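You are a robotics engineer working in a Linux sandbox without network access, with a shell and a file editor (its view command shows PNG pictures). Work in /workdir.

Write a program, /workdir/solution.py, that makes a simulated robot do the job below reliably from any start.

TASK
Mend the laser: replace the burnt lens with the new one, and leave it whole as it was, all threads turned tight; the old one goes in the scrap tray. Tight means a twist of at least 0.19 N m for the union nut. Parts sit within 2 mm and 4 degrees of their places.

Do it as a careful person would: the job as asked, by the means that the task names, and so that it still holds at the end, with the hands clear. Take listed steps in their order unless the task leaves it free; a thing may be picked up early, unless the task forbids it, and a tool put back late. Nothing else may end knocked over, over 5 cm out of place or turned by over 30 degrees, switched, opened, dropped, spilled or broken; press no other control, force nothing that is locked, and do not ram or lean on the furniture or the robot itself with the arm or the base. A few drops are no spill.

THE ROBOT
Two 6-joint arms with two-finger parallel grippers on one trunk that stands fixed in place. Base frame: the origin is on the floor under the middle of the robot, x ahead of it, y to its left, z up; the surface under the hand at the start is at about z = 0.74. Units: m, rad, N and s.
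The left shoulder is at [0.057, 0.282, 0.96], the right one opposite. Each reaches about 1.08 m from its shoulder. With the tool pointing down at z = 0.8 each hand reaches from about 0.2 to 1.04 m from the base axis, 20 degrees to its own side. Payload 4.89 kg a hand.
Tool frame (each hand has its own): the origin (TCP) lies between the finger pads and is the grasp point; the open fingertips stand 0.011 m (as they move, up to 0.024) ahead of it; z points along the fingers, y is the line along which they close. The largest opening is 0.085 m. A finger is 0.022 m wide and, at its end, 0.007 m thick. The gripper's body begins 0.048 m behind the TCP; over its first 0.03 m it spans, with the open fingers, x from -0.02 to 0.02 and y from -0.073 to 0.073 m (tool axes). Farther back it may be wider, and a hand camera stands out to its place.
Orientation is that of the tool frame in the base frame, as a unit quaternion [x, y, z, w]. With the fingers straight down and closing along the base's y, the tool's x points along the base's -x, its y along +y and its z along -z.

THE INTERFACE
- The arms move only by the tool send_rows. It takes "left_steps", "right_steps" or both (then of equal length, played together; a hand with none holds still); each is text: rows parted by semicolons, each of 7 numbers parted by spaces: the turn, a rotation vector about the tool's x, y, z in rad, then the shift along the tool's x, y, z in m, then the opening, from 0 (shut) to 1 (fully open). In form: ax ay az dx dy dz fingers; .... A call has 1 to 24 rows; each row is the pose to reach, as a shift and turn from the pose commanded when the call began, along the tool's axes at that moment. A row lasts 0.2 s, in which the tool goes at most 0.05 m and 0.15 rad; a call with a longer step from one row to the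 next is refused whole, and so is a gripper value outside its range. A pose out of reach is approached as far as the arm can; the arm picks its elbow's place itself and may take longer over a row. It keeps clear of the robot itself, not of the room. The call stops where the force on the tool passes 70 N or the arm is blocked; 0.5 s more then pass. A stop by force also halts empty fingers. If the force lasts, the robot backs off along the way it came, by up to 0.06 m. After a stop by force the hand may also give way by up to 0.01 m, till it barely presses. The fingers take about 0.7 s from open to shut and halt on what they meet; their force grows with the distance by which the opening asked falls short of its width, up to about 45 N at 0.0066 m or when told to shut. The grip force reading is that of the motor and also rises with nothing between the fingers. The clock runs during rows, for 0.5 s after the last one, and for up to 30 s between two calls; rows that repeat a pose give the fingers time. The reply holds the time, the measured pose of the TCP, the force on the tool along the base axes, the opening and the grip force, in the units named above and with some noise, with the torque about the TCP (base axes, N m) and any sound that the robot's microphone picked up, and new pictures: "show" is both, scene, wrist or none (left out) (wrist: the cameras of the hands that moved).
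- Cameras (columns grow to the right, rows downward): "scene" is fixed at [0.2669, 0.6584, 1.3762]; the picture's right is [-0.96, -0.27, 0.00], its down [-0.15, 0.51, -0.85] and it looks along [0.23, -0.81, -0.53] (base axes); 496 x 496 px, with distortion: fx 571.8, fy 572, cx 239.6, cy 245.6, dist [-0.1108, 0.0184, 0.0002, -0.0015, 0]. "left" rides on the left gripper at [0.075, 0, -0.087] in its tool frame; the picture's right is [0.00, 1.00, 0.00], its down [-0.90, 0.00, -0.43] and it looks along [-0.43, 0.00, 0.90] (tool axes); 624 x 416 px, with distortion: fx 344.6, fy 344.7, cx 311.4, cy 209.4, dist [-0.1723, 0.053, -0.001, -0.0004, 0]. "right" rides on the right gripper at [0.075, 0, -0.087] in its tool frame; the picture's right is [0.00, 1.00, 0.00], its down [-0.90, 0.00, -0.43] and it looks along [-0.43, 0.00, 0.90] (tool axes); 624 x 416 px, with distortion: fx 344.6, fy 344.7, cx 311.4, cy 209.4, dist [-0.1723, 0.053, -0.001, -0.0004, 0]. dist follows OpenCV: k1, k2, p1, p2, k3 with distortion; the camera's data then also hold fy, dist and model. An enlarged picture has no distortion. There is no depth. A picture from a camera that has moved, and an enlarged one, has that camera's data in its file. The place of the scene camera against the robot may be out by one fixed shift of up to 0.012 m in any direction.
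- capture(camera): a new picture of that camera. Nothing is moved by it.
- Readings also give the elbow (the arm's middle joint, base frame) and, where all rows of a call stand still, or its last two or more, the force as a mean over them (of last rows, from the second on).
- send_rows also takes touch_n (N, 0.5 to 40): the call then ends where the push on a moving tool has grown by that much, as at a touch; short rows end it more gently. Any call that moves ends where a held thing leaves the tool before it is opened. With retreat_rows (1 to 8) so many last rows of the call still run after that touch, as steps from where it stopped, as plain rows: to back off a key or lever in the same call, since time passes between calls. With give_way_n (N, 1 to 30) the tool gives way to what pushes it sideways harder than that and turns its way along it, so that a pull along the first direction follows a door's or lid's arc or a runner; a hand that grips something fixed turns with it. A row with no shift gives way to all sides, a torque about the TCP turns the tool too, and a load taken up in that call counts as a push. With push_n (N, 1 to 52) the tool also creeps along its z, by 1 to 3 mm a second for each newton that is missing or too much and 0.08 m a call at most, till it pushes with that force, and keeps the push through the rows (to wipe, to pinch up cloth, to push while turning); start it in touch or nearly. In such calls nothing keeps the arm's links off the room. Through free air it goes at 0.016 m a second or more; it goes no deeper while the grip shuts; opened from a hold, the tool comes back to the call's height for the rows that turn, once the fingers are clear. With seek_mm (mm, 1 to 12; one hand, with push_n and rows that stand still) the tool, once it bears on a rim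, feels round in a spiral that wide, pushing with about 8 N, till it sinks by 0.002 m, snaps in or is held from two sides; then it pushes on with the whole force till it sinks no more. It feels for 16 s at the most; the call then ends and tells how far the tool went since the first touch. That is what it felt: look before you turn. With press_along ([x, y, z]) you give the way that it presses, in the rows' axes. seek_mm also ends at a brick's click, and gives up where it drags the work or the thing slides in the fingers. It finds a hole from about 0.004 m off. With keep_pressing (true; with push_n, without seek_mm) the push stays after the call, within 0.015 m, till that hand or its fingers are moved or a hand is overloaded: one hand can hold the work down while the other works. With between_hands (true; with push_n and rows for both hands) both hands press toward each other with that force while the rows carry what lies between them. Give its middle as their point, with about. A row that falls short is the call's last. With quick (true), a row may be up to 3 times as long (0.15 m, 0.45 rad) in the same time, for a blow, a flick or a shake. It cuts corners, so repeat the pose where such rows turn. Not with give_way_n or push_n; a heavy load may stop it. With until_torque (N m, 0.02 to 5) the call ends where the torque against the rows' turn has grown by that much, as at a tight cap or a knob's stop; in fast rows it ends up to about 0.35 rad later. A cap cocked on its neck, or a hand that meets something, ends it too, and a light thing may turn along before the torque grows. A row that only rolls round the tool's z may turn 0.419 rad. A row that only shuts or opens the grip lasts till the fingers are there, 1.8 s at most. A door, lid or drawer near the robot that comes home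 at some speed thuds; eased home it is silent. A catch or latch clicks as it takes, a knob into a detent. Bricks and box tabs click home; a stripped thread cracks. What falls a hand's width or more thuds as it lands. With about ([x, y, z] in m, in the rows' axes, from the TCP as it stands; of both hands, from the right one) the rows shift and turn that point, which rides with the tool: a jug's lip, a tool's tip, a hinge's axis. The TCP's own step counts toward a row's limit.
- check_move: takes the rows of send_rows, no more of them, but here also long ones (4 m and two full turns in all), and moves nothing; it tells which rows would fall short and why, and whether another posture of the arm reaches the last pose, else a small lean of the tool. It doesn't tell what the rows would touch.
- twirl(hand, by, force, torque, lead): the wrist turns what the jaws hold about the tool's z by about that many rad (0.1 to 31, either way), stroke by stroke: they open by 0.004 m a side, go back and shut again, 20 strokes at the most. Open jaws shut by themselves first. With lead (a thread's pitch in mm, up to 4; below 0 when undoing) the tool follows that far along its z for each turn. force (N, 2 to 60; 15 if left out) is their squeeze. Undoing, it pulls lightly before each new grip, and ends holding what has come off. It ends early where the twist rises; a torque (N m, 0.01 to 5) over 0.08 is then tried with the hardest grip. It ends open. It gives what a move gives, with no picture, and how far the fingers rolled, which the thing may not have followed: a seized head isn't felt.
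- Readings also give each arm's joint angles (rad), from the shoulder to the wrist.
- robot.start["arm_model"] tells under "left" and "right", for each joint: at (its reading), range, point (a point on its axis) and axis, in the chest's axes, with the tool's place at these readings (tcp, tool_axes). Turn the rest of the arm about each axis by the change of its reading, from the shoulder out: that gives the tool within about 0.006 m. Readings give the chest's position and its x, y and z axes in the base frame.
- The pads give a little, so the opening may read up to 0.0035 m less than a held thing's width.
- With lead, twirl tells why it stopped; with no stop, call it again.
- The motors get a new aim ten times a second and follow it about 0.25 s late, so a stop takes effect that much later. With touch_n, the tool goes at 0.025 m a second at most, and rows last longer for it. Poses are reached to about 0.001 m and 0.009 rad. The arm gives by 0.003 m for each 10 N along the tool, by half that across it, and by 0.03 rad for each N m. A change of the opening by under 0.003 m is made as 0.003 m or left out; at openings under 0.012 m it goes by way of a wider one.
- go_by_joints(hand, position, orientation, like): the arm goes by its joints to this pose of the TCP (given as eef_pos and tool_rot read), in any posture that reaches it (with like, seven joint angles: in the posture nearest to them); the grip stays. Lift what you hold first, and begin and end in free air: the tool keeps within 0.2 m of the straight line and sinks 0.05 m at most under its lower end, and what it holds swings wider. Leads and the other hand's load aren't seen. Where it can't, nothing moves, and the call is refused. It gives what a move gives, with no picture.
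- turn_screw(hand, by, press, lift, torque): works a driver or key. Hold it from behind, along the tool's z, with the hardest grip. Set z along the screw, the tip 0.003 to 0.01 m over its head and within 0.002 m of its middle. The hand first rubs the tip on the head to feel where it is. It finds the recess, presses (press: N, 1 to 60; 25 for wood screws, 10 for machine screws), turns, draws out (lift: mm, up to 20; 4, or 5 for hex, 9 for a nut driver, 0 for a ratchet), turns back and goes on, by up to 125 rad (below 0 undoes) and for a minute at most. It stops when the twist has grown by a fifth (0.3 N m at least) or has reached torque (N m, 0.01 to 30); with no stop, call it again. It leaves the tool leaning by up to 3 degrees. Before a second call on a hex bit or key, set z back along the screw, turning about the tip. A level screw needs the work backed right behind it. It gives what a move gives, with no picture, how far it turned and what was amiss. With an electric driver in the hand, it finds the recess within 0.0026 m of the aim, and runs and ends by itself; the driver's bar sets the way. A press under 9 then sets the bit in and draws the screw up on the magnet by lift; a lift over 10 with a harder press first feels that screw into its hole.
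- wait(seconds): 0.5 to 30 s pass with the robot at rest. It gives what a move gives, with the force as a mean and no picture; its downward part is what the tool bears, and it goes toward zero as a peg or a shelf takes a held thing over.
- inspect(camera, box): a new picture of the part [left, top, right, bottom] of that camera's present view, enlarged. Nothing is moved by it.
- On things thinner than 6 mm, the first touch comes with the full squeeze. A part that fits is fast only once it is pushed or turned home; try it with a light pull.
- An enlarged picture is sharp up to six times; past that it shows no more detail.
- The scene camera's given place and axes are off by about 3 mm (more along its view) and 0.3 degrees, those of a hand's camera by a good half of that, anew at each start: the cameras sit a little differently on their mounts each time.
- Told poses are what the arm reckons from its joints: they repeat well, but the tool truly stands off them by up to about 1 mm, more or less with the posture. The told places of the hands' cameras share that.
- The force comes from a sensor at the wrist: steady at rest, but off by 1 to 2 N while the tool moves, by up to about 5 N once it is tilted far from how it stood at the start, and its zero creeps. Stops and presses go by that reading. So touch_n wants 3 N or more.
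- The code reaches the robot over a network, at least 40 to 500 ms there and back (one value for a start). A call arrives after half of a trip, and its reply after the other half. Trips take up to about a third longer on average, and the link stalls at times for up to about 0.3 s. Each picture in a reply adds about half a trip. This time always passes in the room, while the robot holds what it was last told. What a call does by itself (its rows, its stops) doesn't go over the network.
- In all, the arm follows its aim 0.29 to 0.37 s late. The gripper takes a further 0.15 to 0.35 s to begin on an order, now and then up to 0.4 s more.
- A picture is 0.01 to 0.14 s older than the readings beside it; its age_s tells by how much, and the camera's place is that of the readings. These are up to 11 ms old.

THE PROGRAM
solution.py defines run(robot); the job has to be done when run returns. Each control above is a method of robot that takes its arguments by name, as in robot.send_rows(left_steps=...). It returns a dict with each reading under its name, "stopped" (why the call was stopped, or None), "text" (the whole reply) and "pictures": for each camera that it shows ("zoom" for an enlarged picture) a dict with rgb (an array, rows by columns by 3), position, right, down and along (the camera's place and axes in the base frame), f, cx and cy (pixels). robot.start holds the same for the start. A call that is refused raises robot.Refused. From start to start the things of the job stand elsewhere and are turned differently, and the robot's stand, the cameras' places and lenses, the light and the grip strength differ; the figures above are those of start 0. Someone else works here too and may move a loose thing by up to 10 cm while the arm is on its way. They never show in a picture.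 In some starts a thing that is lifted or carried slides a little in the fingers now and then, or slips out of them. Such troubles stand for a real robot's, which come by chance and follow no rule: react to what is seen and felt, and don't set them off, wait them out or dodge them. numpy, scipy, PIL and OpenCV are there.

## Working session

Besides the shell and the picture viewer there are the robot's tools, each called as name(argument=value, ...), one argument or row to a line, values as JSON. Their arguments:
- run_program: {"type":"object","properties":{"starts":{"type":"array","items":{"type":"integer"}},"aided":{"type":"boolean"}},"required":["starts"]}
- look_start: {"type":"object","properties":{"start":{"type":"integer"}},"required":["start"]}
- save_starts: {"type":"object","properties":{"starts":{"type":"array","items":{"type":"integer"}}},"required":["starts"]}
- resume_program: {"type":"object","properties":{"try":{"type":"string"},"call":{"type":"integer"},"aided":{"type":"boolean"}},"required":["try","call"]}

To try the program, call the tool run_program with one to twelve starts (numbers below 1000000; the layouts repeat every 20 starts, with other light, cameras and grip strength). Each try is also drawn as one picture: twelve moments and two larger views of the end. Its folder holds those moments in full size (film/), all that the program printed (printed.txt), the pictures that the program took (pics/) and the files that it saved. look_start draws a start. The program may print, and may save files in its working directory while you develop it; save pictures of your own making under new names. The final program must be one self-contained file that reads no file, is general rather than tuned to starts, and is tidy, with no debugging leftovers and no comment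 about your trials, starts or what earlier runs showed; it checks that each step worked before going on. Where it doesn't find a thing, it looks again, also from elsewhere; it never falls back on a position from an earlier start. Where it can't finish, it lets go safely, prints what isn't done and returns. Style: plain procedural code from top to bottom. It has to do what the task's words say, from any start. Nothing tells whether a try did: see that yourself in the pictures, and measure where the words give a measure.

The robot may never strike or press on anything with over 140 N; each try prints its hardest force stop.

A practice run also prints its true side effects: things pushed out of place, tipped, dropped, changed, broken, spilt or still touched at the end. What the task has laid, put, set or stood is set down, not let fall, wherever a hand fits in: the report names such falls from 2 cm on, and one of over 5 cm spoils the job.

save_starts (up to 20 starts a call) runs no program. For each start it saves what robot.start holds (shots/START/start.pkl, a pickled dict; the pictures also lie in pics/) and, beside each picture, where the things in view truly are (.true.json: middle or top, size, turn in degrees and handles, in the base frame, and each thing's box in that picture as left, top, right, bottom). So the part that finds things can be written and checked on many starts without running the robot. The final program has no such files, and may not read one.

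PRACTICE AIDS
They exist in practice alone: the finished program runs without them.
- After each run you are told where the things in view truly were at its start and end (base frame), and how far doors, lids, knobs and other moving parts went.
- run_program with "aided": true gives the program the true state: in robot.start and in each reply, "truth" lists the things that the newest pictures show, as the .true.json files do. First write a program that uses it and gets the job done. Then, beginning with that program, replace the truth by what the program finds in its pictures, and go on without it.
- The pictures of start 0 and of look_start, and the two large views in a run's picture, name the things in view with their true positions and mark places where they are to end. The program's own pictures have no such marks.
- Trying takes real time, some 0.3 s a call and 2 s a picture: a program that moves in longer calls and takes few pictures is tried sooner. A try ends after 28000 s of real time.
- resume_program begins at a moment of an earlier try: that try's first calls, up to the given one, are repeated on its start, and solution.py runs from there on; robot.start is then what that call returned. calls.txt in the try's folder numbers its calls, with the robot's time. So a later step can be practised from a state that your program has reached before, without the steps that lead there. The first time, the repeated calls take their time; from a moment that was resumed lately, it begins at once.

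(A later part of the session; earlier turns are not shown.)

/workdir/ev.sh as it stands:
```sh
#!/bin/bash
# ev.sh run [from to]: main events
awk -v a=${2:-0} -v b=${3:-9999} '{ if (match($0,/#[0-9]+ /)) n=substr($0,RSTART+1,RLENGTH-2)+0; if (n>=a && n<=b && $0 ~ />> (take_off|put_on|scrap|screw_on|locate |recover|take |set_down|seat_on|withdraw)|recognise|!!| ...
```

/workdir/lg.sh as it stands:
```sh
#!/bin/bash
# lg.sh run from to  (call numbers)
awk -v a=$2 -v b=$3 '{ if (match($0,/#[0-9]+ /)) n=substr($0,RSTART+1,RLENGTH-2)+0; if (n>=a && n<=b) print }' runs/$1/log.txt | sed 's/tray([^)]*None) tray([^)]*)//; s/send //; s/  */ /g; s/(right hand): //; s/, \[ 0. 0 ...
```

```bash
cd /workdir; cat dev.py; cat drop.py | head -60
```

```text
"""development wrapper: logs calls, fits and truth; the program itself is main.py"""
import sys, time, pickle, functools, importlib, traceback, numpy as np
sys.path.insert(0,'/workdir')
import main as M
np.set_printoptions(precision=4,suppress=True,linewidth=250)
LOG=[]; S={'n':0,'clock':0,'truth':{},'pics':[], 'depth':0,'full':{}}
def log(*a):
    with open('log.txt','a') as f: f.write('  '*S['depth']+' '.join(str(x) for x in a)+'\n')
NAMES={'union nut':'nut','outer cone':'cone','inner cone':'inner','powder ring':'powder','seal ring':'seal','new lens':'new','burnt lens':'burnt','scrap tray':'tray'}
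class Spy:
    Refused=Exception
    def __init__(s,r): s.r=r; s.start=r.start; s.Refused=r.Refused; s.truth(r.start)
    def truth(s,r):
        t=r.get('truth') or []
        if isinstance(t,dict): t=t.get('things',[])
        out=[]
        for o in t:
            if o['name'] in NAMES and 'centre' in o:
                c=o.get('centre',o.get('top')); v=(round(c[0]*1000),round(c[1]*1000),round(o['foot_top_z'][0]*1000) if 'foot_top_z' in o else c[2],o.get('tilt'))
                if S['truth'].get(o['name'])!=v: out.append('%s%s'%(NAMES[o['name']],v))
                S['truth'][o['name']]=v; S['full'][o['name']]=o
        if out: log('TRUTH',*out)
    def __getattr__(s,name):
        fn=getattr(s.r,name)
        def call(**kw):
            r=fn(**kw); S['n']+=1; S['clock']=r.get('clock',0)
            ex=[l for l in r['text'].split('\n') if not l.startswith(('left_','right_','chest','clock')) and 'joints allow' not in l and 'pics/' not in l and l.strip()]
            opts={k:v for k,v in kw.items() if 'steps' not in k}; rows=kw.get('right_steps','')
            if 'right_eef_pos' in r:
                log('#%d t%.1f'%(S['n'],S['clock']),name[:4],opts or '','n%d'%len(rows.split(';')) if rows else '','p',np.round(np.array(r['right_eef_pos'])*1000,1),'F',r['right_ft_force'],'Tz',r['right_wrist_torque'][2],'w',r['right_width'],'g',r['right_grasp_force'],'|'.join(ex)[:230])
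            else: log('#%d'%S['n'],name,'|'.join(ex)[:300])
            s.truth(r); return r
        return call
def short(x):
    if isinstance(x,np.ndarray): return str(np.round(x*1000,1)) if x.size<=3 else 'arr'
    if isinstance(x,(tuple,list)): return '('+', '.join(short(v) for v in x)+')' if len(x)<7 else 'list%d'%len(x)
    if isinstance(x,dict): return '{}'
    if isinstance(x,(float,np.floating)): return '%.3f'%x
    if hasattr(x,'robot'): return ''
    if hasattr(x,'pile'): return '<%s foot %s tilt %.0f hd %.0f>'%('+'.join(n.split()[0] for n in x.pile.names),short(x.foot),np.degrees(np.arccos(np.clip(x.axis[2],-1,1))),np.degrees(np.arctan2(x.axis[1],x.axis[0])))
    return str(x)
def trace(name,head=True,after=None):
    if not hasattr(M,name): return
    fn=getattr(M,name)
    @functools.wraps(fn)
    def w(*a,**k):
        if head: log('>>',name,*[short(x) for x in a]); S['depth']+=1
        t=time.process_time()
        try: r=fn(*a,**k)
        except Exception as e:
            if head: S['depth']-=1
            log('!!',name,type(e).__name__,e); raise
        if head: S['depth']-=1
        if r is not None or after or not head: log('<<',name,short(r),after(*a) if after else '','cpu%.1f'%(time.process_time()-t))
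        return r
    setattr(M,name,w)
def setup():
    importlib.reload(M)
    for n in ('find_head','locate','locate_tray','find_on_head','take','park','set_down','seat_on_head','unscrew','screw_on','recover','take_off','put_on','let_go','lift','reach_for','scrap','withdraw'): trace(n)
    trace('measure_head',after=lambda j:'head %s table %.4f cam %s'%(short(j.head),j.table,short(j.camera_error)))
    trace('look_at_load',False,after=lambda j:'foot %s tilt %.1f'%(short(j.held.foot),np.degrees(np.arctan2(-j.held.axis[0],-j.held.axis[2]))))
    for n in ('spot_tray','parking_pose','choose_grip','blobs'): trace(n,False)
    rec=M.recognise; fr=M.fit_rims
    def recognise(pics,guesses,span,**k):
        S['quiet']=True; t=time.process_time(); r=rec(pics,guesses,span,**k); m=0
        if r is not None:
            q,a=fr(pics,r,np.eye(3)*.001,blurs=(.6,)); l=M.likeness(pics,r,np.zeros((1,3)))[0]; m=a*l*(np.mean([len(M.rims_in_view(p,r)[0]) for p in pics])/400)**.4
        S['quiet']=False; log('<< recognise n%d'%len(guesses),short(r),'merit %.3f'%m,'pic%d'%len(S['pics']),'cpu%.1f'%(time.process_time()-t)); return r
    def fit_rims(*a,**k):
        r=fr(*a,**k)
        if not S.get('quiet'): log('<< fit_rims',short(r))
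        return r
    M.recognise=recognise; M.fit_rims=fit_rims
    tp=M.take_picture
    def take(job,*a,**k):
        p=tp(job,*a,**k); S['job']=job; h=job.held
        S['pics'].append(dict(n=S['n'],cam=job.camera_error.copy(),truth=dict(S['truth']),full=dict(S['full']),held=h and (h.pile.names,h.foot,h.axis),position=job.position.copy(),quat=job.turn.as_quat(),width=job.width)); return p
    M.take_picture=take
def finish():
    job=S.get('job')
    pickle.dump(dict(pics=S['pics'],job={k:v for k,v in vars(job).items() if k!='robot'} if job else None),open('dump.pkl','wb'))
def run(robot,patch=None):
    setup(); spy=Spy(robot)
    if patch: patch(spy)
    try: M.run(spy)
    except Exception: log(traceback.format_exc()); print(traceback.format_exc()[-600:])
    finish()
"""development only: lets go of a carried part once, to practise the recovery. start = 1000*(phase+1) + anything"""
import sys,os,numpy as np
sys.path.insert(0,'/workdir')
import dev
PH=[('nut',0),('seal ring',0),('burnt lens',0),('new lens',1),('seal ring',1),('nut',1)]
def patch(spy):
    M=dev.M; start=int(os.getcwd().split('start')[-1].split('_')[0]); rng=np.random.default_rng(start)
    if 7000<=start<10000: return topple(spy,start,rng)
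    if not 1000<=start<7000: return
    name,late=PH[start//1000-1]; st=dict(late=0,done=False,k=int(rng.integers(0,2))+(1 if late else 0))
    po=M.put_on
    def put_on(job,names): st['late']=1; return po(job,names)
    M.put_on=put_on
    orig=spy.__getattr__('send_rows')
    def send_rows(**kw):
        job=dev.S.get('job')
        if job and job.held and not st['done'] and job.held.pile.names[0]==name and st['late']==late and 'touch_n' not in kw:
            rows=[r.split() for r in kw['right_steps'].split(';')]
            if np.linalg.norm(np.array(rows[-1][3:6],float))>0.012:
                st['k']-=1
                if st['k']<0:
                    st['done']=True; j=int(rng.integers(0,len(rows))); rows=rows[:j+2]; rows+=[list(rows[-1]) for _ in range(9)]
                    for i in range(j,j+5): rows[i][6]='%.4f'%min((job.width+0.005)/0.085,1)
                    dev.log('INJECT',name,late,'row',j); kw['right_steps']=';'.join(' '.join(r) for r in rows[:24])
                    r=orig(**kw); r['stopped']='injected'; return r
        return orig(**kw)
    spy.send_rows=send_rows
def topple(spy,start,rng):
    M=dev.M; name=['nut','seal ring','new lens'][start//1000-7]; st={}
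    def wrap(fn):
        def w(job,*a):
            if job.held.pile.names[0]!=name or st: return fn(job,*a)
            st['done']=1; lean=(rng.choice([-1,1]) if name=='seal ring' else -1)*{'nut':1.1,'seal ring':.7,'new lens':1.15}[name]
            M.travel(job,[*job.aim[:2],max(job.aim[2],job.table+.12)],job.yaw)
            place,yaw=M.parking_pose(job,lean) or M.parking_pose(job,lean*.75); h={'nut':.015,'seal ring':rng.uniform(.01,.05),'new lens':rng.uniform(.06,.12)}[name]
            M.travel(job,M.position_for(job,place+h*M.UP,yaw,lean),yaw,lean); dev.log('INJECT topple',name,h)
            job.held=None; M.set_fingers(job,job.width+.006); M.set_fingers(job,.085); raise M.Slipped
        return w
    M.park=wrap(M.park); M.seat_on_head=wrap(M.seat_on_head)
def run(robot): dev.run(robot,patch)
```

```bash
cd /workdir && echo "from dev import run" > solution.py
```

```text
(no output)
```

run_program(
  starts=[51,56,60],
  aided=true,
)

```text
start 51: the program crashed; ended at 0 s after 0 calls; force stops 0; side effects: none; picture: runs/028_start51/film.png
truly, at the start (base frame, m): new lens middle [0.62, 0.089, 0.748], turned 39.0 degrees; outer cone middle [0.53, 0.065, 0.876], turned -90.0 degrees; union nut middle [0.53, 0.065, 0.839], turned -90.0 degrees; scrap tray top [0.651, -0.093, 0.744], turned 100.0 degrees; blue tray middle [0.605, 0.408, 0.757], turned -90.0 degrees; nozzle tip middle [0.455, 0.362, 0.756], turned 90.0 degrees; black sample mount middle [0.55, -0.2, 0.75], turned -90.0 degrees; nozzle tip middle [0.455, 0.312, 0.756], turned 90.0 degrees; green sample mount middle [0.44, -0.2, 0.75], turned -90.0 degrees; scrap tray middle [0.651, -0.093, 0.752], turned -80.0 degrees; nozzle tip middle [0.405, 0.362, 0.756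], turned 90.0 degrees; sample box left side middle [0.503, -0.289, 0.741], turned to 0.0 degrees (shut 90.0, open 0.0); nozzle tip middle [0.405, 0.312, 0.756], turned 90.0 degrees; sample box left back ear middle [0.599, -0.289, 0.741], turned to 0.0 degrees (shut 90.0, open 0.0); sample box left front ear middle [0.406, -0.289, 0.741], turned to 0.0 degrees (shut 90.0, open 0.0); nozzle tip middle [0.355, 0.362, 0.756], turned 90.0 degrees
truly, at the end (base frame, m): new lens middle [0.62, 0.089, 0.748], turned 39.0 degrees; outer cone middle [0.53, 0.065, 0.876], turned -90.0 degrees; union nut middle [0.53, 0.065, 0.839], turned -90.0 degrees; scrap tray top [0.651, -0.093, 0.744], turned 100.0 degrees; blue tray middle [0.605, 0.408, 0.757], turned -90.0 degrees; nozzle tip middle [0.455, 0.362, 0.756], turned 90.0 degrees; black sample mount middle [0.55, -0.2, 0.75], turned -90.0 degrees; nozzle tip middle [0.455, 0.312, 0.756], turned 90.0 degrees; green sample mount middle [0.44, -0.2, 0.75], turned -90.0 degrees; scrap tray middle [0.651, -0.093, 0.752], turned -80.0 degrees; nozzle tip middle [0.405, 0.362, 0.756], turned 90.0 degrees; sample box left side middle [0.503, -0.289, 0.741], turned to 0.0 degrees (shut 90.0, open 0.0); nozzle tip middle [0.405, 0.312, 0.756], turned 90.0 degrees; sample box left back ear middle [0.599, -0.289, 0.741], turned to 0.0 degrees (shut 90.0, open 0.0); sample box left front ear middle [0.406, -0.289, 0.741], turned to 0.0 degrees (shut 90.0, open 0.0); nozzle tip middle [0.355, 0.362, 0.756], turned 90.0 degrees
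truly, parts that move: sample box left side turns from 90 (shut) to 0 (open) degrees: 0 at the start, 0 to 0 on the way, 0 at the end; sample box left back ear turns from 90 (shut) to 0 (open) degrees: 0 at the start, 0 to 0 on the way, 0 at the end; sample box left front ear turns from 90 (shut) to 0 (open) degrees: 0 at the start, 0 to 0 on the way, 0 at the end
Traceback (most recent call last):
  File "solution.py", line 1, in <module>
    from dev import run
ModuleNotFoundError: No module named 'dev'

start 56: the program crashed; ended at 0 s after 0 calls; force stops 0; side effects: none; picture: runs/028_start56/film.png
truly, at the start (base frame, m): new lens middle [0.471, 0.146, 0.748], turned -126.0 degrees; outer cone middle [0.48, 0.015, 0.876], turned -90.0 degrees; union nut middle [0.48, 0.015, 0.839], turned -90.0 degrees; scrap tray top [0.462, -0.139, 0.744], turned 79.0 degrees; black sample mount middle [0.5, -0.25, 0.75], turned -90.0 degrees; sample box left lid wing middle [0.643, -0.348, 0.741], turned to 0.0 degrees (shut 90.0, open 0.0); sample box left back ear middle [0.549, -0.339, 0.741], turned to 0.0 degrees (shut 90.0, open 0.0); sample box left side middle [0.453, -0.339, 0.741], turned to 0.0 degrees (shut 90.0, open 0.0); scrap tray middle [0.462, -0.139, 0.752], turned -101.0 degrees; sample box lid middle [0.641, -0.45, 0.741], turned to 0.0 degrees (shut 90.0, open 0.0); sample box back wall middle [0.55, -0.45, 0.741], turned to -0.0 degrees (shut 90.0, open 0.0); green sample mount middle [0.39, -0.25, 0.75], turned -90.0 degrees; nozzle tip middle [0.405, 0.262, 0.756], turned 90.0 degrees; box leaflet middle [0.869, -0.45, 0.873], turned -90.0 degrees; sample box lid flap middle [0.727, -0.45, 0.741], turned to 0.0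 degrees (shut 90.0, open 0.0); nozzle tip middle [0.405, 0.312, 0.756], turned 90.0 degrees
truly, at the end (base frame, m): new lens middle [0.471, 0.146, 0.748], turned -126.0 degrees; outer cone middle [0.48, 0.015, 0.876], turned -90.0 degrees; union nut middle [0.48, 0.015, 0.839], turned -90.0 degrees; scrap tray top [0.462, -0.139, 0.744], turned 79.0 degrees; black sample mount middle [0.5, -0.25, 0.75], turned -90.0 degrees; sample box left lid wing middle [0.643, -0.348, 0.741], turned to 0.0 degrees (shut 90.0, open 0.0); sample box left back ear middle [0.549, -0.339, 0.741], turned to 0.0 degrees (shut 90.0, open 0.0); sample box left side middle [0.453, -0.339, 0.741], turned to 0.0 degrees (shut 90.0, open 0.0); scrap tray middle [0.462, -0.139, 0.752], turned -101.0 degrees; sample box lid middle [0.641, -0.45, 0.741], turned to 0.0 degrees (shut 90.0, open 0.0); sample box back wall middle [0.55, -0.45, 0.741], turned to -0.0 degrees (shut 90.0, open 0.0); green sample mount middle [0.39, -0.25, 0.75], turned -90.0 degrees; nozzle tip middle [0.405, 0.262, 0.756], turned 90.0 degrees; box leaflet middle [0.869, -0.45, 0.873], turned -90.0 degrees; sample box lid flap middle [0.727, -0.45, 0.741], turned to 0.0 degrees (shut 90.0, open 0.0); nozzle tip middle [0.405, 0.312, 0.756], turned 90.0 degrees
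truly, parts that move: sample box left lid wing turns from 90 (shut) to 0 (open) degrees: 0 at the start, 0 to 0 on the way, 0 at the end; sample box left back ear turns from 90 (shut) to 0 (open) degrees: 0 at the start, 0 to 0 on the way, 0 at the end; sample box left side turns from 90 (shut) to 0 (open) degrees: 0 at the start, 0 to 0 on the way, 0 at the end; sample box lid turns from 90 (shut) to 0 (open) degrees: 0 at the start, 0 to 0 on the way, 0 at the end; sample box back wall turns from 90 (shut) to 0 (open) degrees: -0 at the start, -0 to -0 on the way, -0 at the end; sample box lid flap turns from 90 (shut) to 0 (open) degrees: 0 at the start, 0 to 0 on the way, 0 at the end
Traceback (most recent call last):
  File "solution.py", line 1, in <module>
    from dev import run
ModuleNotFoundError: No module named 'dev'

start 60: the program crashed; ended at 0 s after 0 calls; force stops 0; side effects: none; picture: runs/028_start60/film.png
truly, at the start (base frame, m): new lens middle [0.573, 0.05, 0.748], turned 166.0 degrees; inner cone middle [0.48, 0.065, 0.867], turned -90.0 degrees; outer cone middle [0.48, 0.065, 0.876], turned -90.0 degrees; union nut middle [0.48, 0.065, 0.839], turned -90.0 degrees; scrap tray top [0.536, -0.076, 0.744], turned 117.0 degrees; sample box left lid wing middle [0.643, -0.298, 0.741], turned to 0.0 degrees (shut 90.0, open 0.0); sample box left back ear middle [0.549, -0.289, 0.741], turned to 0.0 degrees (shut 90.0, open 0.0); black sample mount middle [0.5, -0.2, 0.75], turned -90.0 degrees; nozzle tip middle [0.405, 0.312, 0.756], turned 90.0 degrees; head leaflet middle [0.73, 0.038, 0.873], turned -89.0 degrees; sample box lid middle [0.641, -0.4, 0.741], turned to 0.0 degrees (shut 90.0, open 0.0);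 sample box left side middle [0.453, -0.289, 0.741], turned to 0.0 degrees (shut 90.0, open 0.0); sample box back wall middle [0.55, -0.4, 0.741], turned to -0.0 degrees (shut 90.0, open 0.0); box leaflet middle [0.869, -0.4, 0.873], turned -90.0 degrees; nozzle tip middle [0.405, 0.362, 0.756], turned 90.0 degrees; nozzle tip middle [0.355, 0.312, 0.756], turned 90.0 degrees
truly, at the end (base frame, m): new lens middle [0.573, 0.05, 0.748], turned 166.0 degrees; inner cone middle [0.48, 0.065, 0.867], turned -90.0 degrees; outer cone middle [0.48, 0.065, 0.876], turned -90.0 degrees; union nut middle [0.48, 0.065, 0.839], turned -90.0 degrees; scrap tray top [0.536, -0.076, 0.744], turned 117.0 degrees; sample box left lid wing middle [0.643, -0.298, 0.741], turned to 0.0 degrees (shut 90.0, open 0.0); sample box left back ear middle [0.549, -0.289, 0.741], turned to 0.0 degrees (shut 90.0, open 0.0); black sample mount middle [0.5, -0.2, 0.75], turned -90.0 degrees; nozzle tip middle [0.405, 0.312, 0.756], turned 90.0 degrees; head leaflet middle [0.73, 0.038, 0.873], turned -89.0 degrees; sample box lid middle [0.641, -0.4, 0.741], turned to 0.0 degrees (shut 90.0, open 0.0); sample box left side middle [0.453, -0.289, 0.741], turned to 0.0 degrees (shut 90.0, open 0.0); sample box back wall middle [0.55, -0.4, 0.741], turned to -0.0 degrees (shut 90.0, open 0.0); box leaflet middle [0.869, -0.4, 0.873], turned -90.0 degrees; nozzle tip middle [0.405, 0.362, 0.756], turned 90.0 degrees; nozzle tip middle [0.355, 0.312, 0.756], turned 90.0 degrees
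truly, parts that move: sample box left lid wing turns from 90 (shut) to 0 (open) degrees: 0 at the start, 0 to 0 on the way, 0 at the end; sample box left back ear turns from 90 (shut) to 0 (open) degrees: 0 at the start, 0 to 0 on the way, 0 at the end; sample box lid turns from 90 (shut) to 0 (open) degrees: 0 at the start, 0 to 0 on the way, 0 at the end; sample box left side turns from 90 (shut) to 0 (open) degrees: 0 at the start, 0 to 0 on the way, 0 at the end; sample box back wall turns from 90 (shut) to 0 (open) degrees: -0 at the start, -0 to -0 on the way, -0 at the end
Traceback (most recent call last):
  File "solution.py", line 1, in <module>
    from dev import run
ModuleNotFoundError: No module named 'dev'
```

```bash
cd /workdir && cp main.py solution.py; for s in 51 56 60; do echo == $s; ./ev.sh 028_start$s 0 9999 120 | grep -v -e '>> take ' -e '>> seat_on' -e '>> set_down' -e 'seat_on_head True' -e choose_grip | sed 's/<< //; s/recognise //; s/ hd 0>/>/; s/merit /m/; s/foot //'; done
```

```text
== 51
== 56
== 60awk: fatal: cannot open file `runs/028_start51/log.txt' for reading: No such file or directory
awk: fatal: cannot open file `runs/028_start56/log.txt' for reading: No such file or directory
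awk: fatal: cannot open file `runs/028_start60/log.txt' for reading: No such file or directory
```

```bash
cd /workdir && printf "import sys\nsys.path.insert(0,'/workdir')\nfrom drop import run\n" > stub.py && cp stub.py solution.py
```

```text
(no output)
```

run_program(
  starts=[51,56,60],
  aided=true,
)

```text
start 51: the program ran to its end; ended at 669 s after 331 calls; force stops 0; side effects: none; picture: runs/029_start51/film.png
truly, at the start (base frame, m): new lens middle [0.62, 0.089, 0.748], turned 39.0 degrees; outer cone middle [0.53, 0.065, 0.876], turned -90.0 degrees; union nut middle [0.53, 0.065, 0.839], turned -90.0 degrees; scrap tray top [0.651, -0.093, 0.744], turned 100.0 degrees; blue tray middle [0.605, 0.408, 0.757], turned -90.0 degrees; nozzle tip middle [0.455, 0.362, 0.756], turned 90.0 degrees; black sample mount middle [0.55, -0.2, 0.75], turned -90.0 degrees; nozzle tip middle [0.455, 0.312, 0.756], turned 90.0 degrees; green sample mount middle [0.44, -0.2, 0.75], turned -90.0 degrees; scrap tray middle [0.651, -0.093, 0.752], turned -80.0 degrees; nozzle tip middle [0.405, 0.362, 0.756], turned 90.0 degrees; sample box left side middle [0.503, -0.289, 0.741], turned to 0.0 degrees (shut 90.0, open 0.0); nozzle tip middle [0.405, 0.312, 0.756], turned 90.0 degrees; sample box left back ear middle [0.599, -0.289, 0.741], turned to 0.0 degrees (shut 90.0, open 0.0); sample box left front ear middle [0.406, -0.289, 0.741], turned to 0.0 degrees (shut 90.0, open 0.0); nozzle tip middle [0.355, 0.362, 0.756], turned 90.0 degrees
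truly, at the end (base frame, m): new lens middle [0.53, 0.065, 0.823], turned 40.0 degrees; inner cone middle [0.53, 0.065, 0.867], turned -90.0 degrees; outer cone middle [0.53, 0.065, 0.876], turned -90.0 degrees; union nut middle [0.53, 0.065, 0.839], turned 83.0 degrees; burnt lens middle [0.65, -0.094, 0.752], turned -116.0 degrees; scrap tray top [0.651, -0.093, 0.744], turned 100.0 degrees; scrap tray middle [0.651, -0.093, 0.752], turned -80.0 degrees; head leaflet middle [0.848, 0.076, 0.873], turned -84.0 degrees; nozzle tip middle [0.455, 0.312, 0.756], turned 90.0 degrees; nozzle tip middle [0.455, 0.362, 0.756], turned 90.0 degrees; black sample mount middle [0.55, -0.2, 0.75], turned -90.0 degrees; nozzle tip middle [0.405, 0.362, 0.756], turned 90.0 degrees; nozzle tip middle [0.405, 0.312, 0.756], turned 90.0 degrees; nozzle tip middle [0.355, 0.362, 0.756], turned 90.0 degrees; green sample mount middle [0.44, -0.2, 0.75], turned -90.0 degrees; blue tray middle [0.605, 0.408, 0.757], turned -90.0 degrees
truly, parts that move: sample box left side turns from 90 (shut) to 0 (open) degrees: 0 at the start, 0 to 0 on the way, 0 at the end; sample box left back ear turns from 90 (shut) to 0 (open) degrees: 0 at the start, 0 to 0 on the way, 0 at the end; sample box left front ear turns from 90 (shut) to 0 (open) degrees: 0 at the start, 0 to 0 on the way, 0 at the end; sample box left lid wing turns from 90 (shut) to 0 (open) degrees: 0 at the start, 0 to 0 on the way, 0 at the end; sample box lid turns from 90 (shut) to 0 (open) degrees: 0 at the start, 0 to 0 on the way, 0 at the end; sample box back wall turns from 90 (shut) to 0 (open) degrees: -0 at the start, -0 to -0 on the way, -0 at the end; sample box lid flap turns from 90 (shut) to 0 (open) degrees: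 0 at the start, 0 to 0 on the way, 0 at the end
The nut is on its seat and tight at 0.64 N m.
The laser is mended.

start 56: the program ran to its end; ended at 578 s after 326 calls; force stops 0; side effects: none; picture: runs/029_start56/film.png
truly, at the start (base frame, m): new lens middle [0.471, 0.146, 0.748], turned -126.0 degrees; outer cone middle [0.48, 0.015, 0.876], turned -90.0 degrees; union nut middle [0.48, 0.015, 0.839], turned -90.0 degrees; scrap tray top [0.462, -0.139, 0.744], turned 79.0 degrees; black sample mount middle [0.5, -0.25, 0.75], turned -90.0 degrees; sample box left lid wing middle [0.643, -0.348, 0.741], turned to 0.0 degrees (shut 90.0, open 0.0); sample box left back ear middle [0.549, -0.339, 0.741], turned to 0.0 degrees (shut 90.0, open 0.0); sample box left side middle [0.453, -0.339, 0.741], turned to 0.0 degrees (shut 90.0, open 0.0); scrap tray middle [0.462, -0.139, 0.752], turned -101.0 degrees; sample box lid middle [0.641, -0.45, 0.741], turned to 0.0 degrees (shut 90.0, open 0.0); sample box back wall middle [0.55, -0.45, 0.741], turned to -0.0 degrees (shut 90.0, open 0.0); green sample mount middle [0.39, -0.25, 0.75], turned -90.0 degrees; nozzle tip middle [0.405, 0.262, 0.756], turned 90.0 degrees; box leaflet middle [0.869, -0.45, 0.873], turned -90.0 degrees; sample box lid flap middle [0.727, -0.45, 0.741], turned to 0.0 degrees (shut 90.0, open 0.0); nozzle tip middle [0.405, 0.312, 0.756], turned 90.0 degrees
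truly, at the end (base frame, m): new lens middle [0.48, 0.015, 0.823], turned -126.0 degrees; inner cone middle [0.48, 0.015, 0.867], turned -145.0 degrees; outer cone middle [0.48, 0.015, 0.876], turned -144.0 degrees; union nut middle [0.48, 0.015, 0.839], turned 105.0 degrees; burnt lens middle [0.462, -0.141, 0.752], turned -46.0 degrees; scrap tray top [0.462, -0.139, 0.744], turned 79.0 degrees; scrap tray middle [0.462, -0.139, 0.752], turned -101.0 degrees; nozzle tip middle [0.405, 0.262, 0.756], turned 90.0 degrees; black sample mount middle [0.5, -0.25, 0.75], turned -90.0 degrees; nozzle tip middle [0.355, 0.262, 0.756], turned 90.0 degrees; head leaflet middle [0.821, 0.004, 0.873], turned -75.0 degrees; green sample mount middle [0.39, -0.25, 0.75], turned -90.0 degrees; nozzle tip middle [0.305, 0.262, 0.756], turned 90.0 degrees; nozzle tip middle [0.405, 0.312, 0.756], turned 90.0 degrees; blue tray middle [0.555, 0.358, 0.757], turned -90.0 degrees; nozzle tip middle [0.355, 0.312, 0.756], turned 90.0 degrees
truly, parts that move: sample box left lid wing turns from 90 (shut) to 0 (open) degrees: 0 at the start, 0 to 0 on the way, 0 at the end; sample box left back ear turns from 90 (shut) to 0 (open) degrees: 0 at the start, 0 to 0 on the way, 0 at the end; sample box left side turns from 90 (shut) to 0 (open) degrees: 0 at the start, 0 to 0 on the way, 0 at the end; sample box lid turns from 90 (shut) to 0 (open) degrees: 0 at the start, 0 to 0 on the way, 0 at the end; sample box back wall turns from 90 (shut) to 0 (open) degrees: -0 at the start, -0 to -0 on the way, -0 at the end; sample box lid flap turns from 90 (shut) to 0 (open) degrees: 0 at the start, 0 to 0 on the way, 0 at the end; sample box left front ear turns from 90 (shut) to 0 (open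) degrees: 0 at the start, 0 to 0 on the way, 0 at the end; sample box front wall turns from 90 (shut) to 0 (open) degrees: -0 at the start, -0 to -0 on the way, -0 at the end
The nut is on its seat and tight at 0.46 N m.
The laser is mended.

start 60: the program ran to its end; ended at 573 s after 299 calls; force stops 0; side effects: none; picture: runs/029_start60/film.png
truly, at the start (base frame, m): new lens middle [0.573, 0.05, 0.748], turned 166.0 degrees; inner cone middle [0.48, 0.065, 0.867], turned -90.0 degrees; outer cone middle [0.48, 0.065, 0.876], turned -90.0 degrees; union nut middle [0.48, 0.065, 0.839], turned -90.0 degrees; scrap tray top [0.536, -0.076, 0.744], turned 117.0 degrees; sample box left lid wing middle [0.643, -0.298, 0.741], turned to 0.0 degrees (shut 90.0, open 0.0); sample box left back ear middle [0.549, -0.289, 0.741], turned to 0.0 degrees (shut 90.0, open 0.0); black sample mount middle [0.5, -0.2, 0.75], turned -90.0 degrees; nozzle tip middle [0.405, 0.312, 0.756], turned 90.0 degrees; head leaflet middle [0.73, 0.038, 0.873], turned -89.0 degrees; sample box lid middle [0.641, -0.4, 0.741], turned to 0.0 degrees (shut 90.0, open 0.0); sample box left side middle [0.453, -0.289, 0.741], turned to 0.0 degrees (shut 90.0, open 0.0); sample box back wall middle [0.55, -0.4, 0.741], turned to -0.0 degrees (shut 90.0, open 0.0); box leaflet middle [0.869, -0.4, 0.873], turned -90.0 degrees; nozzle tip middle [0.405, 0.362, 0.756], turned 90.0 degrees; nozzle tip middle [0.355, 0.312, 0.756], turned 90.0 degrees
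truly, at the end (base frame, m): new lens middle [0.48, 0.065, 0.823], turned 149.0 degrees; inner cone middle [0.48, 0.064, 0.867], turned -89.0 degrees; outer cone middle [0.48, 0.064, 0.876], turned -89.0 degrees; union nut middle [0.48, 0.065, 0.839], turned 89.0 degrees; burnt lens middle [0.537, -0.08, 0.752], turned 141.0 degrees; scrap tray top [0.536, -0.076, 0.744], turned 117.0 degrees; head leaflet middle [0.73, 0.038, 0.873], turned -89.0 degrees; scrap tray middle [0.536, -0.076, 0.752], turned -63.0 degrees; nozzle tip middle [0.405, 0.312, 0.756], turned 90.0 degrees; black sample mount middle [0.5, -0.2, 0.75], turned -90.0 degrees; nozzle tip middle [0.355, 0.312, 0.756], turned 90.0 degrees; green sample mount middle [0.39, -0.2, 0.75], turned -90.0 degrees; nozzle tip middle [0.405, 0.362, 0.756], turned 90.0 degrees; blue tray middle [0.555, 0.408, 0.757], turned -90.0 degrees; nozzle tip middle [0.355, 0.362, 0.756], turned 90.0 degrees; nozzle tip middle [0.305, 0.362, 0.756], turned 90.0 degrees
truly, parts that move: sample box left lid wing turns from 90 (shut) to 0 (open) degrees: 0 at the start, 0 to 0 on the way, 0 at the end; sample box left back ear turns from 90 (shut) to 0 (open) degrees: 0 at the start, 0 to 0 on the way, 0 at the end; sample box lid turns from 90 (shut) to 0 (open) degrees: 0 at the start, 0 to 0 on the way, 0 at the end; sample box left side turns from 90 (shut) to 0 (open) degrees: 0 at the start, 0 to 0 on the way, 0 at the end; sample box back wall turns from 90 (shut) to 0 (open) degrees: -0 at the start, -0 to -0 on the way, -0 at the end; sample box left front ear turns from 90 (shut) to 0 (open) degrees: 0 at the start, 0 to 0 on the way, 0 at the end
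The nut is on its seat and tight at 0.48 N m.
The laser is mended.
```

```bash
cd /workdir && cp main.py solution.py; for s in 51 56 60; do echo == $s; ./ev.sh 029_start$s 0 9999 120 | grep -v -e '>> take ' -e '>> seat_on' -e '>> set_down' -e 'seat_on_head True' -e choose_grip | sed 's/<< //; s/recognise //; s/ hd 0>/>/; s/merit /m/; s/foot //'; done
```

```text
== 51
6 n1 <nut+outer [528. 63.5 803.1] tilt 0> m0.219 pic2
22 >> locate (new lens)
32 n18 <new [620.6 89.2 738.1] tilt 0> m0.186 pic10
38 >> take_off (nut)
94 n1 None m0.000 pic16
94 >> take_off (seal ring, powder ring, inner cone, outer cone)
117 n4 None m0.000 pic20
117 >> scrap (burnt lens)
122 n1 <burnt [529.8 66.1 815.5] tilt 0> m0.169 pic22
145 >> locate (burnt lens)
153 n18 <burnt [649.5 -93.4 743.1] tilt 0> m0.166 pic28
153 >> put_on (new lens)
153 >> locate (new lens)
161 n18 <new [620.7 89.2 738.1] tilt 0> m0.187 pic30
185 n1 <new [530.3 65.7 814.7] tilt 0> m0.188 pic35
185 >> put_on (seal ring, powder ring, inner cone, outer cone)
185 >> locate (seal ring, powder ring, inner cone, outer cone)
193 n285 <seal+powder+inner+outer [457.8 189.4 740.1] tilt 0> m0.204 pic37
217 n4 <seal+powder+inner+outer [530.1 65.9 826.8] tilt 0> m0.212 pic42
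217 >> put_on (nut)
217 >> locate (nut)
224 n18 <nut [413.5 68.3 739.7] tilt 0> m0.220 pic44
248 n1 <nut [530.1 65.6 808.4] tilt 0> m0.213 pic49
248 >> screw_on 
329 n1 <nut [530.1 65.5 804. ] tilt 0> m0.207 pic51
329 >> withdraw 
== 56
6 n1 <nut+outer [480.5 14.4 801.5] tilt 0> m0.224 pic2
22 >> locate (new lens)
32 n18 <new [471.2 144.9 740.6] tilt 0> m0.173 pic10
38 >> take_off (nut)
93 n1 None m0.000 pic16
93 >> take_off (seal ring, powder ring, inner cone, outer cone)
116 n4 None m0.000 pic20
116 >> scrap (burnt lens)
121 n1 <burnt [479.8 14.5 816. ] tilt 0> m0.200 pic22
144 >> locate (burnt lens)
149 n18 <burnt [ 461.1 -141.8 745.7] tilt 0> m0.153 pic28
149 >> put_on (new lens)
149 >> locate (new lens)
157 n18 <new [471. 144.7 739.8] tilt 0> m0.188 pic30
181 n1 <new [479.6 14.2 815.1] tilt 0> m0.209 pic35
181 >> put_on (seal ring, powder ring, inner cone, outer cone)
181 >> locate (seal ring, powder ring, inner cone, outer cone)
189 n285 <seal+powder+inner+outer [590.3 63.7 741.2] tilt 0> m0.205 pic37
213 n4 <seal+powder+inner+outer [479.4 14.1 827.6] tilt 0> m0.224 pic42
213 >> put_on (nut)
213 >> locate (nut)
220 n18 <nut [365.2 19.7 740.5] tilt 0> m0.268 pic44
244 n1 <nut [479.7 14.3 808.6] tilt 0> m0.243 pic49
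244 >> screw_on 
324 n1 <nut [479.8 14.4 804.4] tilt 0> m0.228 pic51
324 >> withdraw 
== 60
6 n1 <nut+outer [478.4 64. 803.5] tilt 0> m0.192 pic2
22 >> locate (new lens)
32 n18 <new [573.1 48.6 739. ] tilt 0> m0.155 pic10
38 >> take_off (nut)
93 n1 None m0.000 pic16
93 >> take_off (seal ring, powder ring, inner cone, outer cone)
116 n4 None m0.000 pic20
116 >> scrap (burnt lens)
121 n1 <burnt [479.6 64.2 815.7] tilt 0> m0.156 pic22
144 >> locate (burnt lens)
149 n18 <burnt [537.2 -80.9 743.1] tilt 0> m0.154 pic28
149 >> put_on (new lens)
149 >> locate (new lens)
157 n18 <new [573.1 48.6 738.6] tilt 0> m0.155 pic30
181 n1 <new [480.6 64.2 814.8] tilt 0> m0.158 pic35
181 >> put_on (seal ring, powder ring, inner cone, outer cone)
181 >> locate (seal ring, powder ring, inner cone, outer cone)
189 n285 <seal+powder+inner+outer [423.4 187.8 740.2] tilt 0> m0.182 pic37
213 n4 <seal+powder+inner+outer [479.5 63.4 826.9] tilt 0> m0.166 pic42
213 >> put_on (nut)
213 >> locate (nut)
220 n18 <nut [363.9 68.9 740.1] tilt 0> m0.221 pic44
244 n1 <nut [479.9 64.4 808.1] tilt 0> m0.197 pic49
244 >> screw_on 
297 n1 <nut [479.6 64.1 804.2] tilt 0> m0.182 pic51
297 >> withdraw 
```

```bash
cd /workdir && ./lg.sh 029_start51 252 326 | sed 's/  */ /g; s/ p \[[^]]* \([0-9.]*\) *\]/ z\1/' | cut -c1-150
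```

```text
 #252 t489.5 n1 z930.1 F [0.3, 0.2, 0.1] Tz 0.02 w 0.0759 g 0.0 
 #253 t490.8 n1 z911.4 F [0.5, 0.3, 0.5] Tz 0.04 w 0.0759 g 0.0 
 #254 t492.1 n1 z906.6 F [0.4, 0.5, 0.7] Tz 0.03 w 0.0759 g 0.1 
 #255 t495.0 {'touch_n': 5} n9 z866.6 F [0.4, 0.4, 0.6] Tz 0.02 w 0.0759 g 0.0 
 << reach_for <nut foot [530.2 65.5 808.4] tilt 0 hd 0>
 #256 t497.8 n2 z866.6 F [3.0, 1.7, 0.8] Tz 0.04 w 0.0568 g 40.3 
 #257 t499.1 n1 z866.6 F [-1.2, -0.8, 3.5] Tz -0.03 w 0.0568 g 40.6 
 #258 t506.9 {'until_torque': 0.12} n23 z865.3 F [-1.1, -3.1, 5.0] Tz 0.07 w 0.0568 g 40.6 
 #259 t509.6 n2 z865.3 F [0.4, 0.2, 0.6] Tz 0.04 w 0.0725 g 0.0 
 #260 t512.3 n8 z864.5 F [0.6, 0.5, 0.5] Tz 0.02 w 0.0725 g 0.1 
 #261 t513.5 n1 z865.8 F [0.8, 0.1, 0.4] Tz 0.03 w 0.0725 g 0.0 
 #262 t516.3 n2 z865.9 F [2.7, 1.3, 0.4] Tz 0.05 w 0.0568 g 40.6 
 #263 t517.6 n1 z865.9 F [-0.3, -0.6, 3.0] Tz -0.01 w 0.0568 g 40.4 
 #264 t523.7 {'until_torque': 0.12} n23 z864.9 F [-1.8, -3.9, 5.4] Tz 0.07 w 0.0568 g 40.6 
 TRUTH nut(530, 65, 807, 0)
 #265 t526.4 n2 z864.9 F [0.3, 0.4, 0.2] Tz 0.03 w 0.0725 g 0.0 
 #266 t529.1 n8 z863.9 F [0.5, 0.5, 0.4] Tz 0.01 w 0.0725 g 0.0 
 #267 t530.4 n1 z864.8 F [0.6, 0.5, 0.4] Tz 0.01 w 0.0725 g 0.1 
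 #268 t533.1 n2 z864.9 F [2.4, 1.3, 0.4] Tz 0.05 w 0.0568 g 40.3 
 #269 t534.4 n1 z864.9 F [2.3, 1.0, 0.9] Tz 0.01 w 0.0568 g 39.9 
 #270 t540.1 {'until_torque': 0.12} n23 z F [-1.5, -3.9, 4.3] Tz 0.07 w 0.0568 g 40.4 
 TRUTH nut(530, 65, 806, 0)
 #271 t542.1 n2 z863.1 F [0.7, 0.2, 0.8] Tz 0.01 w 0.0725 g 0.0 
 #272 t544.7 n8 z863.2 F [0.7, 0.4, 0.4] Tz 0.02 w 0.0725 g 0.0 
 #273 t546.0 n1 z864.1 F [0.4, 0.3, 0.4] Tz 0.02 w 0.0725 g 0.0 
 #274 t548.8 n2 z864.2 F [-1.6, -1.1, 2.2] Tz -0.04 w 0.0568 g 40.6 
 #275 t550.1 n1 z864.2 F [-0.1, 0.1, 2.5] Tz -0.03 w 0.0568 g 40.4 
 #276 t555.9 {'until_torque': 0.12} n23 z863.3 F [0.8, -2.8, 4.6] Tz 0.07 w 0.0568 g 41.1 
 TRUTH nut(530, 65, 805, 0)
 #277 t557.8 n2 z862.4 F [0.0, 0.2, 0.3] Tz 0.02 w 0.0725 g 0.2 
 #278 t560.5 n8 z862.5 F [0.5, 0.3, 0.5] Tz 0.02 w 0.0725 g 0.1 
 #279 t561.8 n1 z863.4 F [0.5, 0.4, 0.5] Tz 0.02 w 0.0725 g 0.0 
 #280 t564.4 n2 z863.5 F [0.7, 0.2, 1.3] Tz 0.06 w 0.0568 g 40.8 
 #281 t565.7 n1 z863.5 F [-1.9, -1.6, 5.0] Tz 0.0 w 0.0568 g 40.8 
 #282 t571.4 {'until_torque': 0.12} n23 z862.6 F [2.5, -2.2, 1.6] Tz 0.03 w 0.0568 g 40.2 
 #283 t574.1 n2 z862.5 F [0.6, 0.5, 0.7] Tz 0.01 w 0.0725 g 0.1 
 #284 t576.7 n8 z861.8 F [0.4, 0.3, 0.4] Tz 0.03 w 0.0725 g 0.0 
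 #285 t578.0 n1 z862.7 F [0.4, 0.5, 0.3] Tz 0.02 w 0.0725 g 0.0 
 #286 t580.8 n2 z862.9 F [-1.7, 1.9, 0.0] Tz -0.01 w 0.0568 g 40.4 
 #287 t582.1 n1 z862.8 F [-7.0, -1.6, 4.7] Tz -0.03 w 0.0568 g 40.3 
 #288 t587.6 {'until_torque': 0.12} n23 z861.7 F [3.4, 2.9, 0.5] Tz -0.21 w 0.0568 g 40.2 stopped in row 23 the torque grew by the amount asked; the c
 TRUTH nut(530, 65, 804, 0)
 #289 t593.7 {'until_torque': 0.68} n23 z861.6 F [-1.1, -0.8, 0.8] Tz 0.17 w 0.0568 g 40.5 
 #290 t603.0 {'until_torque': 0.30000000000000004} n23 z861.6 F [-1.2, -0.7, 2.6] Tz 0.35 w 0.0568 g 40.5 
 #291 t604.6 {'until_torque': 0.12000000000000005} n23 z861.6 F [-0.7, -0.3, 0.3] Tz -0.07 w 0.0568 g 40.3 stopped in row 4 the torque grew by the amo
 #292 t605.9 n1 z861.6 F [0.9, 0.7, 0.5] Tz -0.15 w 0.0568 g 40.5 
 #293 t607.2 n1 z861.6 F [2.4, 0.8, 0.3] Tz 0.14 w 0.0568 g 40.6 
 #294 t608.5 n1 z861.6 F [3.0, 1.7, 0.6] Tz 0.15 w 0.0568 g 40.5 
 #295 t609.7 n1 z861.6 F [0.7, 0.3, 0.4] Tz 0.38 w 0.0568 g 40.6 
 #296 t611.0 n1 z861.6 F [2.2, 1.1, 0.4] Tz 0.28 w 0.0568 g 40.5 
 #297 t612.3 n1 z861.5 F [2.3, 1.3, 0.6] Tz 0.29 w 0.0568 g 40.9 
 #298 t613.6 n1 z861.5 F [1.6, 0.7, 0.4] Tz 0.33 w 0.0568 g 40.6 
 #299 t614.9 n1 z861.5 F [1.6, 0.7, 0.2] Tz 0.1 w 0.0568 g 40.4 
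 #300 t616.2 n1 z861.5 F [3.2, 1.1, 0.2] Tz 0.26 w 0.0568 g 40.2 
 #301 t617.5 n1 z861.5 F [-0.7, -0.5, 0.8] Tz 0.16 w 0.0568 g 40.3 
 #302 t618.8 n1 z861.5 F [-2.3, -1.4, 2.6] Tz 0.26 w 0.0568 g 39.7 
 #303 t620.1 n1 z861.8 F [0.8, -0.2, 0.5] Tz 0.27 w 0.0568 g 40.7 
 #304 t621.4 n1 z861.8 F [-2.6, -1.2, 3.3] Tz 0.37 w 0.0568 g 40.3 
 #305 t622.8 n1 z861.8 F [3.8, 2.5, 0.6] Tz 0.16 w 0.0568 g 41.2 
 #306 t624.1 n1 z861.8 F [-1.6, -1.1, 1.7] Tz 0.27 w 0.0568 g 39.9 
 #307 t625.4 n1 z861.8 F [2.4, 0.7, 0.7] Tz 0.28 w 0.0568 g 40.7 
 #308 t626.7 n1 z861.8 F [-3.0, -1.1, 3.5] Tz 0.38 w 0.0568 g 40.9 
 #309 t628.0 n1 z861.8 F [2.6, 0.6, 0.5] Tz 0.1 w 0.0568 g 40.3 
 #310 t629.2 n1 z861.8 F [4.0, 1.0, 0.3] Tz 0.32 w 0.0568 g 40.3 
 #311 t630.6 n1 z861.8 F [-2.8, -1.2, 3.1] Tz 0.31 w 0.0568 g 40.6 
 #312 t632.9 n2 z861.8 F [0.3, 0.3, 0.5] Tz 0.02 w 0.0725 g 0.0 
 #313 t635.5 n8 z861.9 F [0.7, 0.4, 0.5] Tz 0.02 w 0.0725 g 0.0 
 #314 t636.8 n1 z861.7 F [0.3, 0.1, 0.3] Tz 0.04 w 0.0725 g 0.2 
 #315 t639.8 n2 z861.8 F [0.6, 0.2, 0.6] Tz -0.06 w 0.0571 g 39.9 
 #316 t641.1 n1 z861.8 F [3.2, 1.1, 0.7] Tz 0.02 w 0.0571 g 40.4 
 #317 t642.3 {'until_torque': 0.12} n23 z861.9 F [0.9, -0.3, 0.4] Tz -0.31 w 0.0568 g 40.6 stopped in row 2 the torque grew by the amount asked; the c
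 #318 t647.5 {'until_torque': 0.8} n23 z861.9 F [-1.9, -1.9, 2.6] Tz 0.06 w 0.0571 g 40.0 stopped in row 14 the torque grew by the amount asked; the c
 #319 t648.9 n1 z861.9 F [1.0, 0.3, 0.6] Tz 0.11 w 0.0568 g 40.3 
 #320 t650.2 n1 z861.9 F [-0.8, -0.9, 1.5] Tz 0.26 w 0.0568 g 39.8 
 #321 t651.5 n1 z861.9 F [-2.5, -1.0, 2.8] Tz 0.68 w 0.0568 g 40.3 
 >> let_go 
 #322 t653.4 n2 z861.9 F [0.4, 0.6, 0.4] Tz 0.02 w 0.0616 g 0.1 
 #323 t655.3 n2 z861.9 F [0.4, 0.3, 0.7] Tz 0.03 w 0.0717 g 0.1 
 #324 t657.0 n3 z905.4 F [0.4, 0.2, -0.1] Tz 0.01 w 0.0717 g 0.0 
<< screw_on 0.640
>> find_on_head (nut)
 #325 t658.9 n2 z905.1 F [0.4, 0.2, 0.0] Tz 0.0 w 0.0851 g 0.1 
 #326 t660.2 n1 z919.9 F [0.4, 0.3, 0.2] Tz 0.0 w 0.0851 g 0.0 
```

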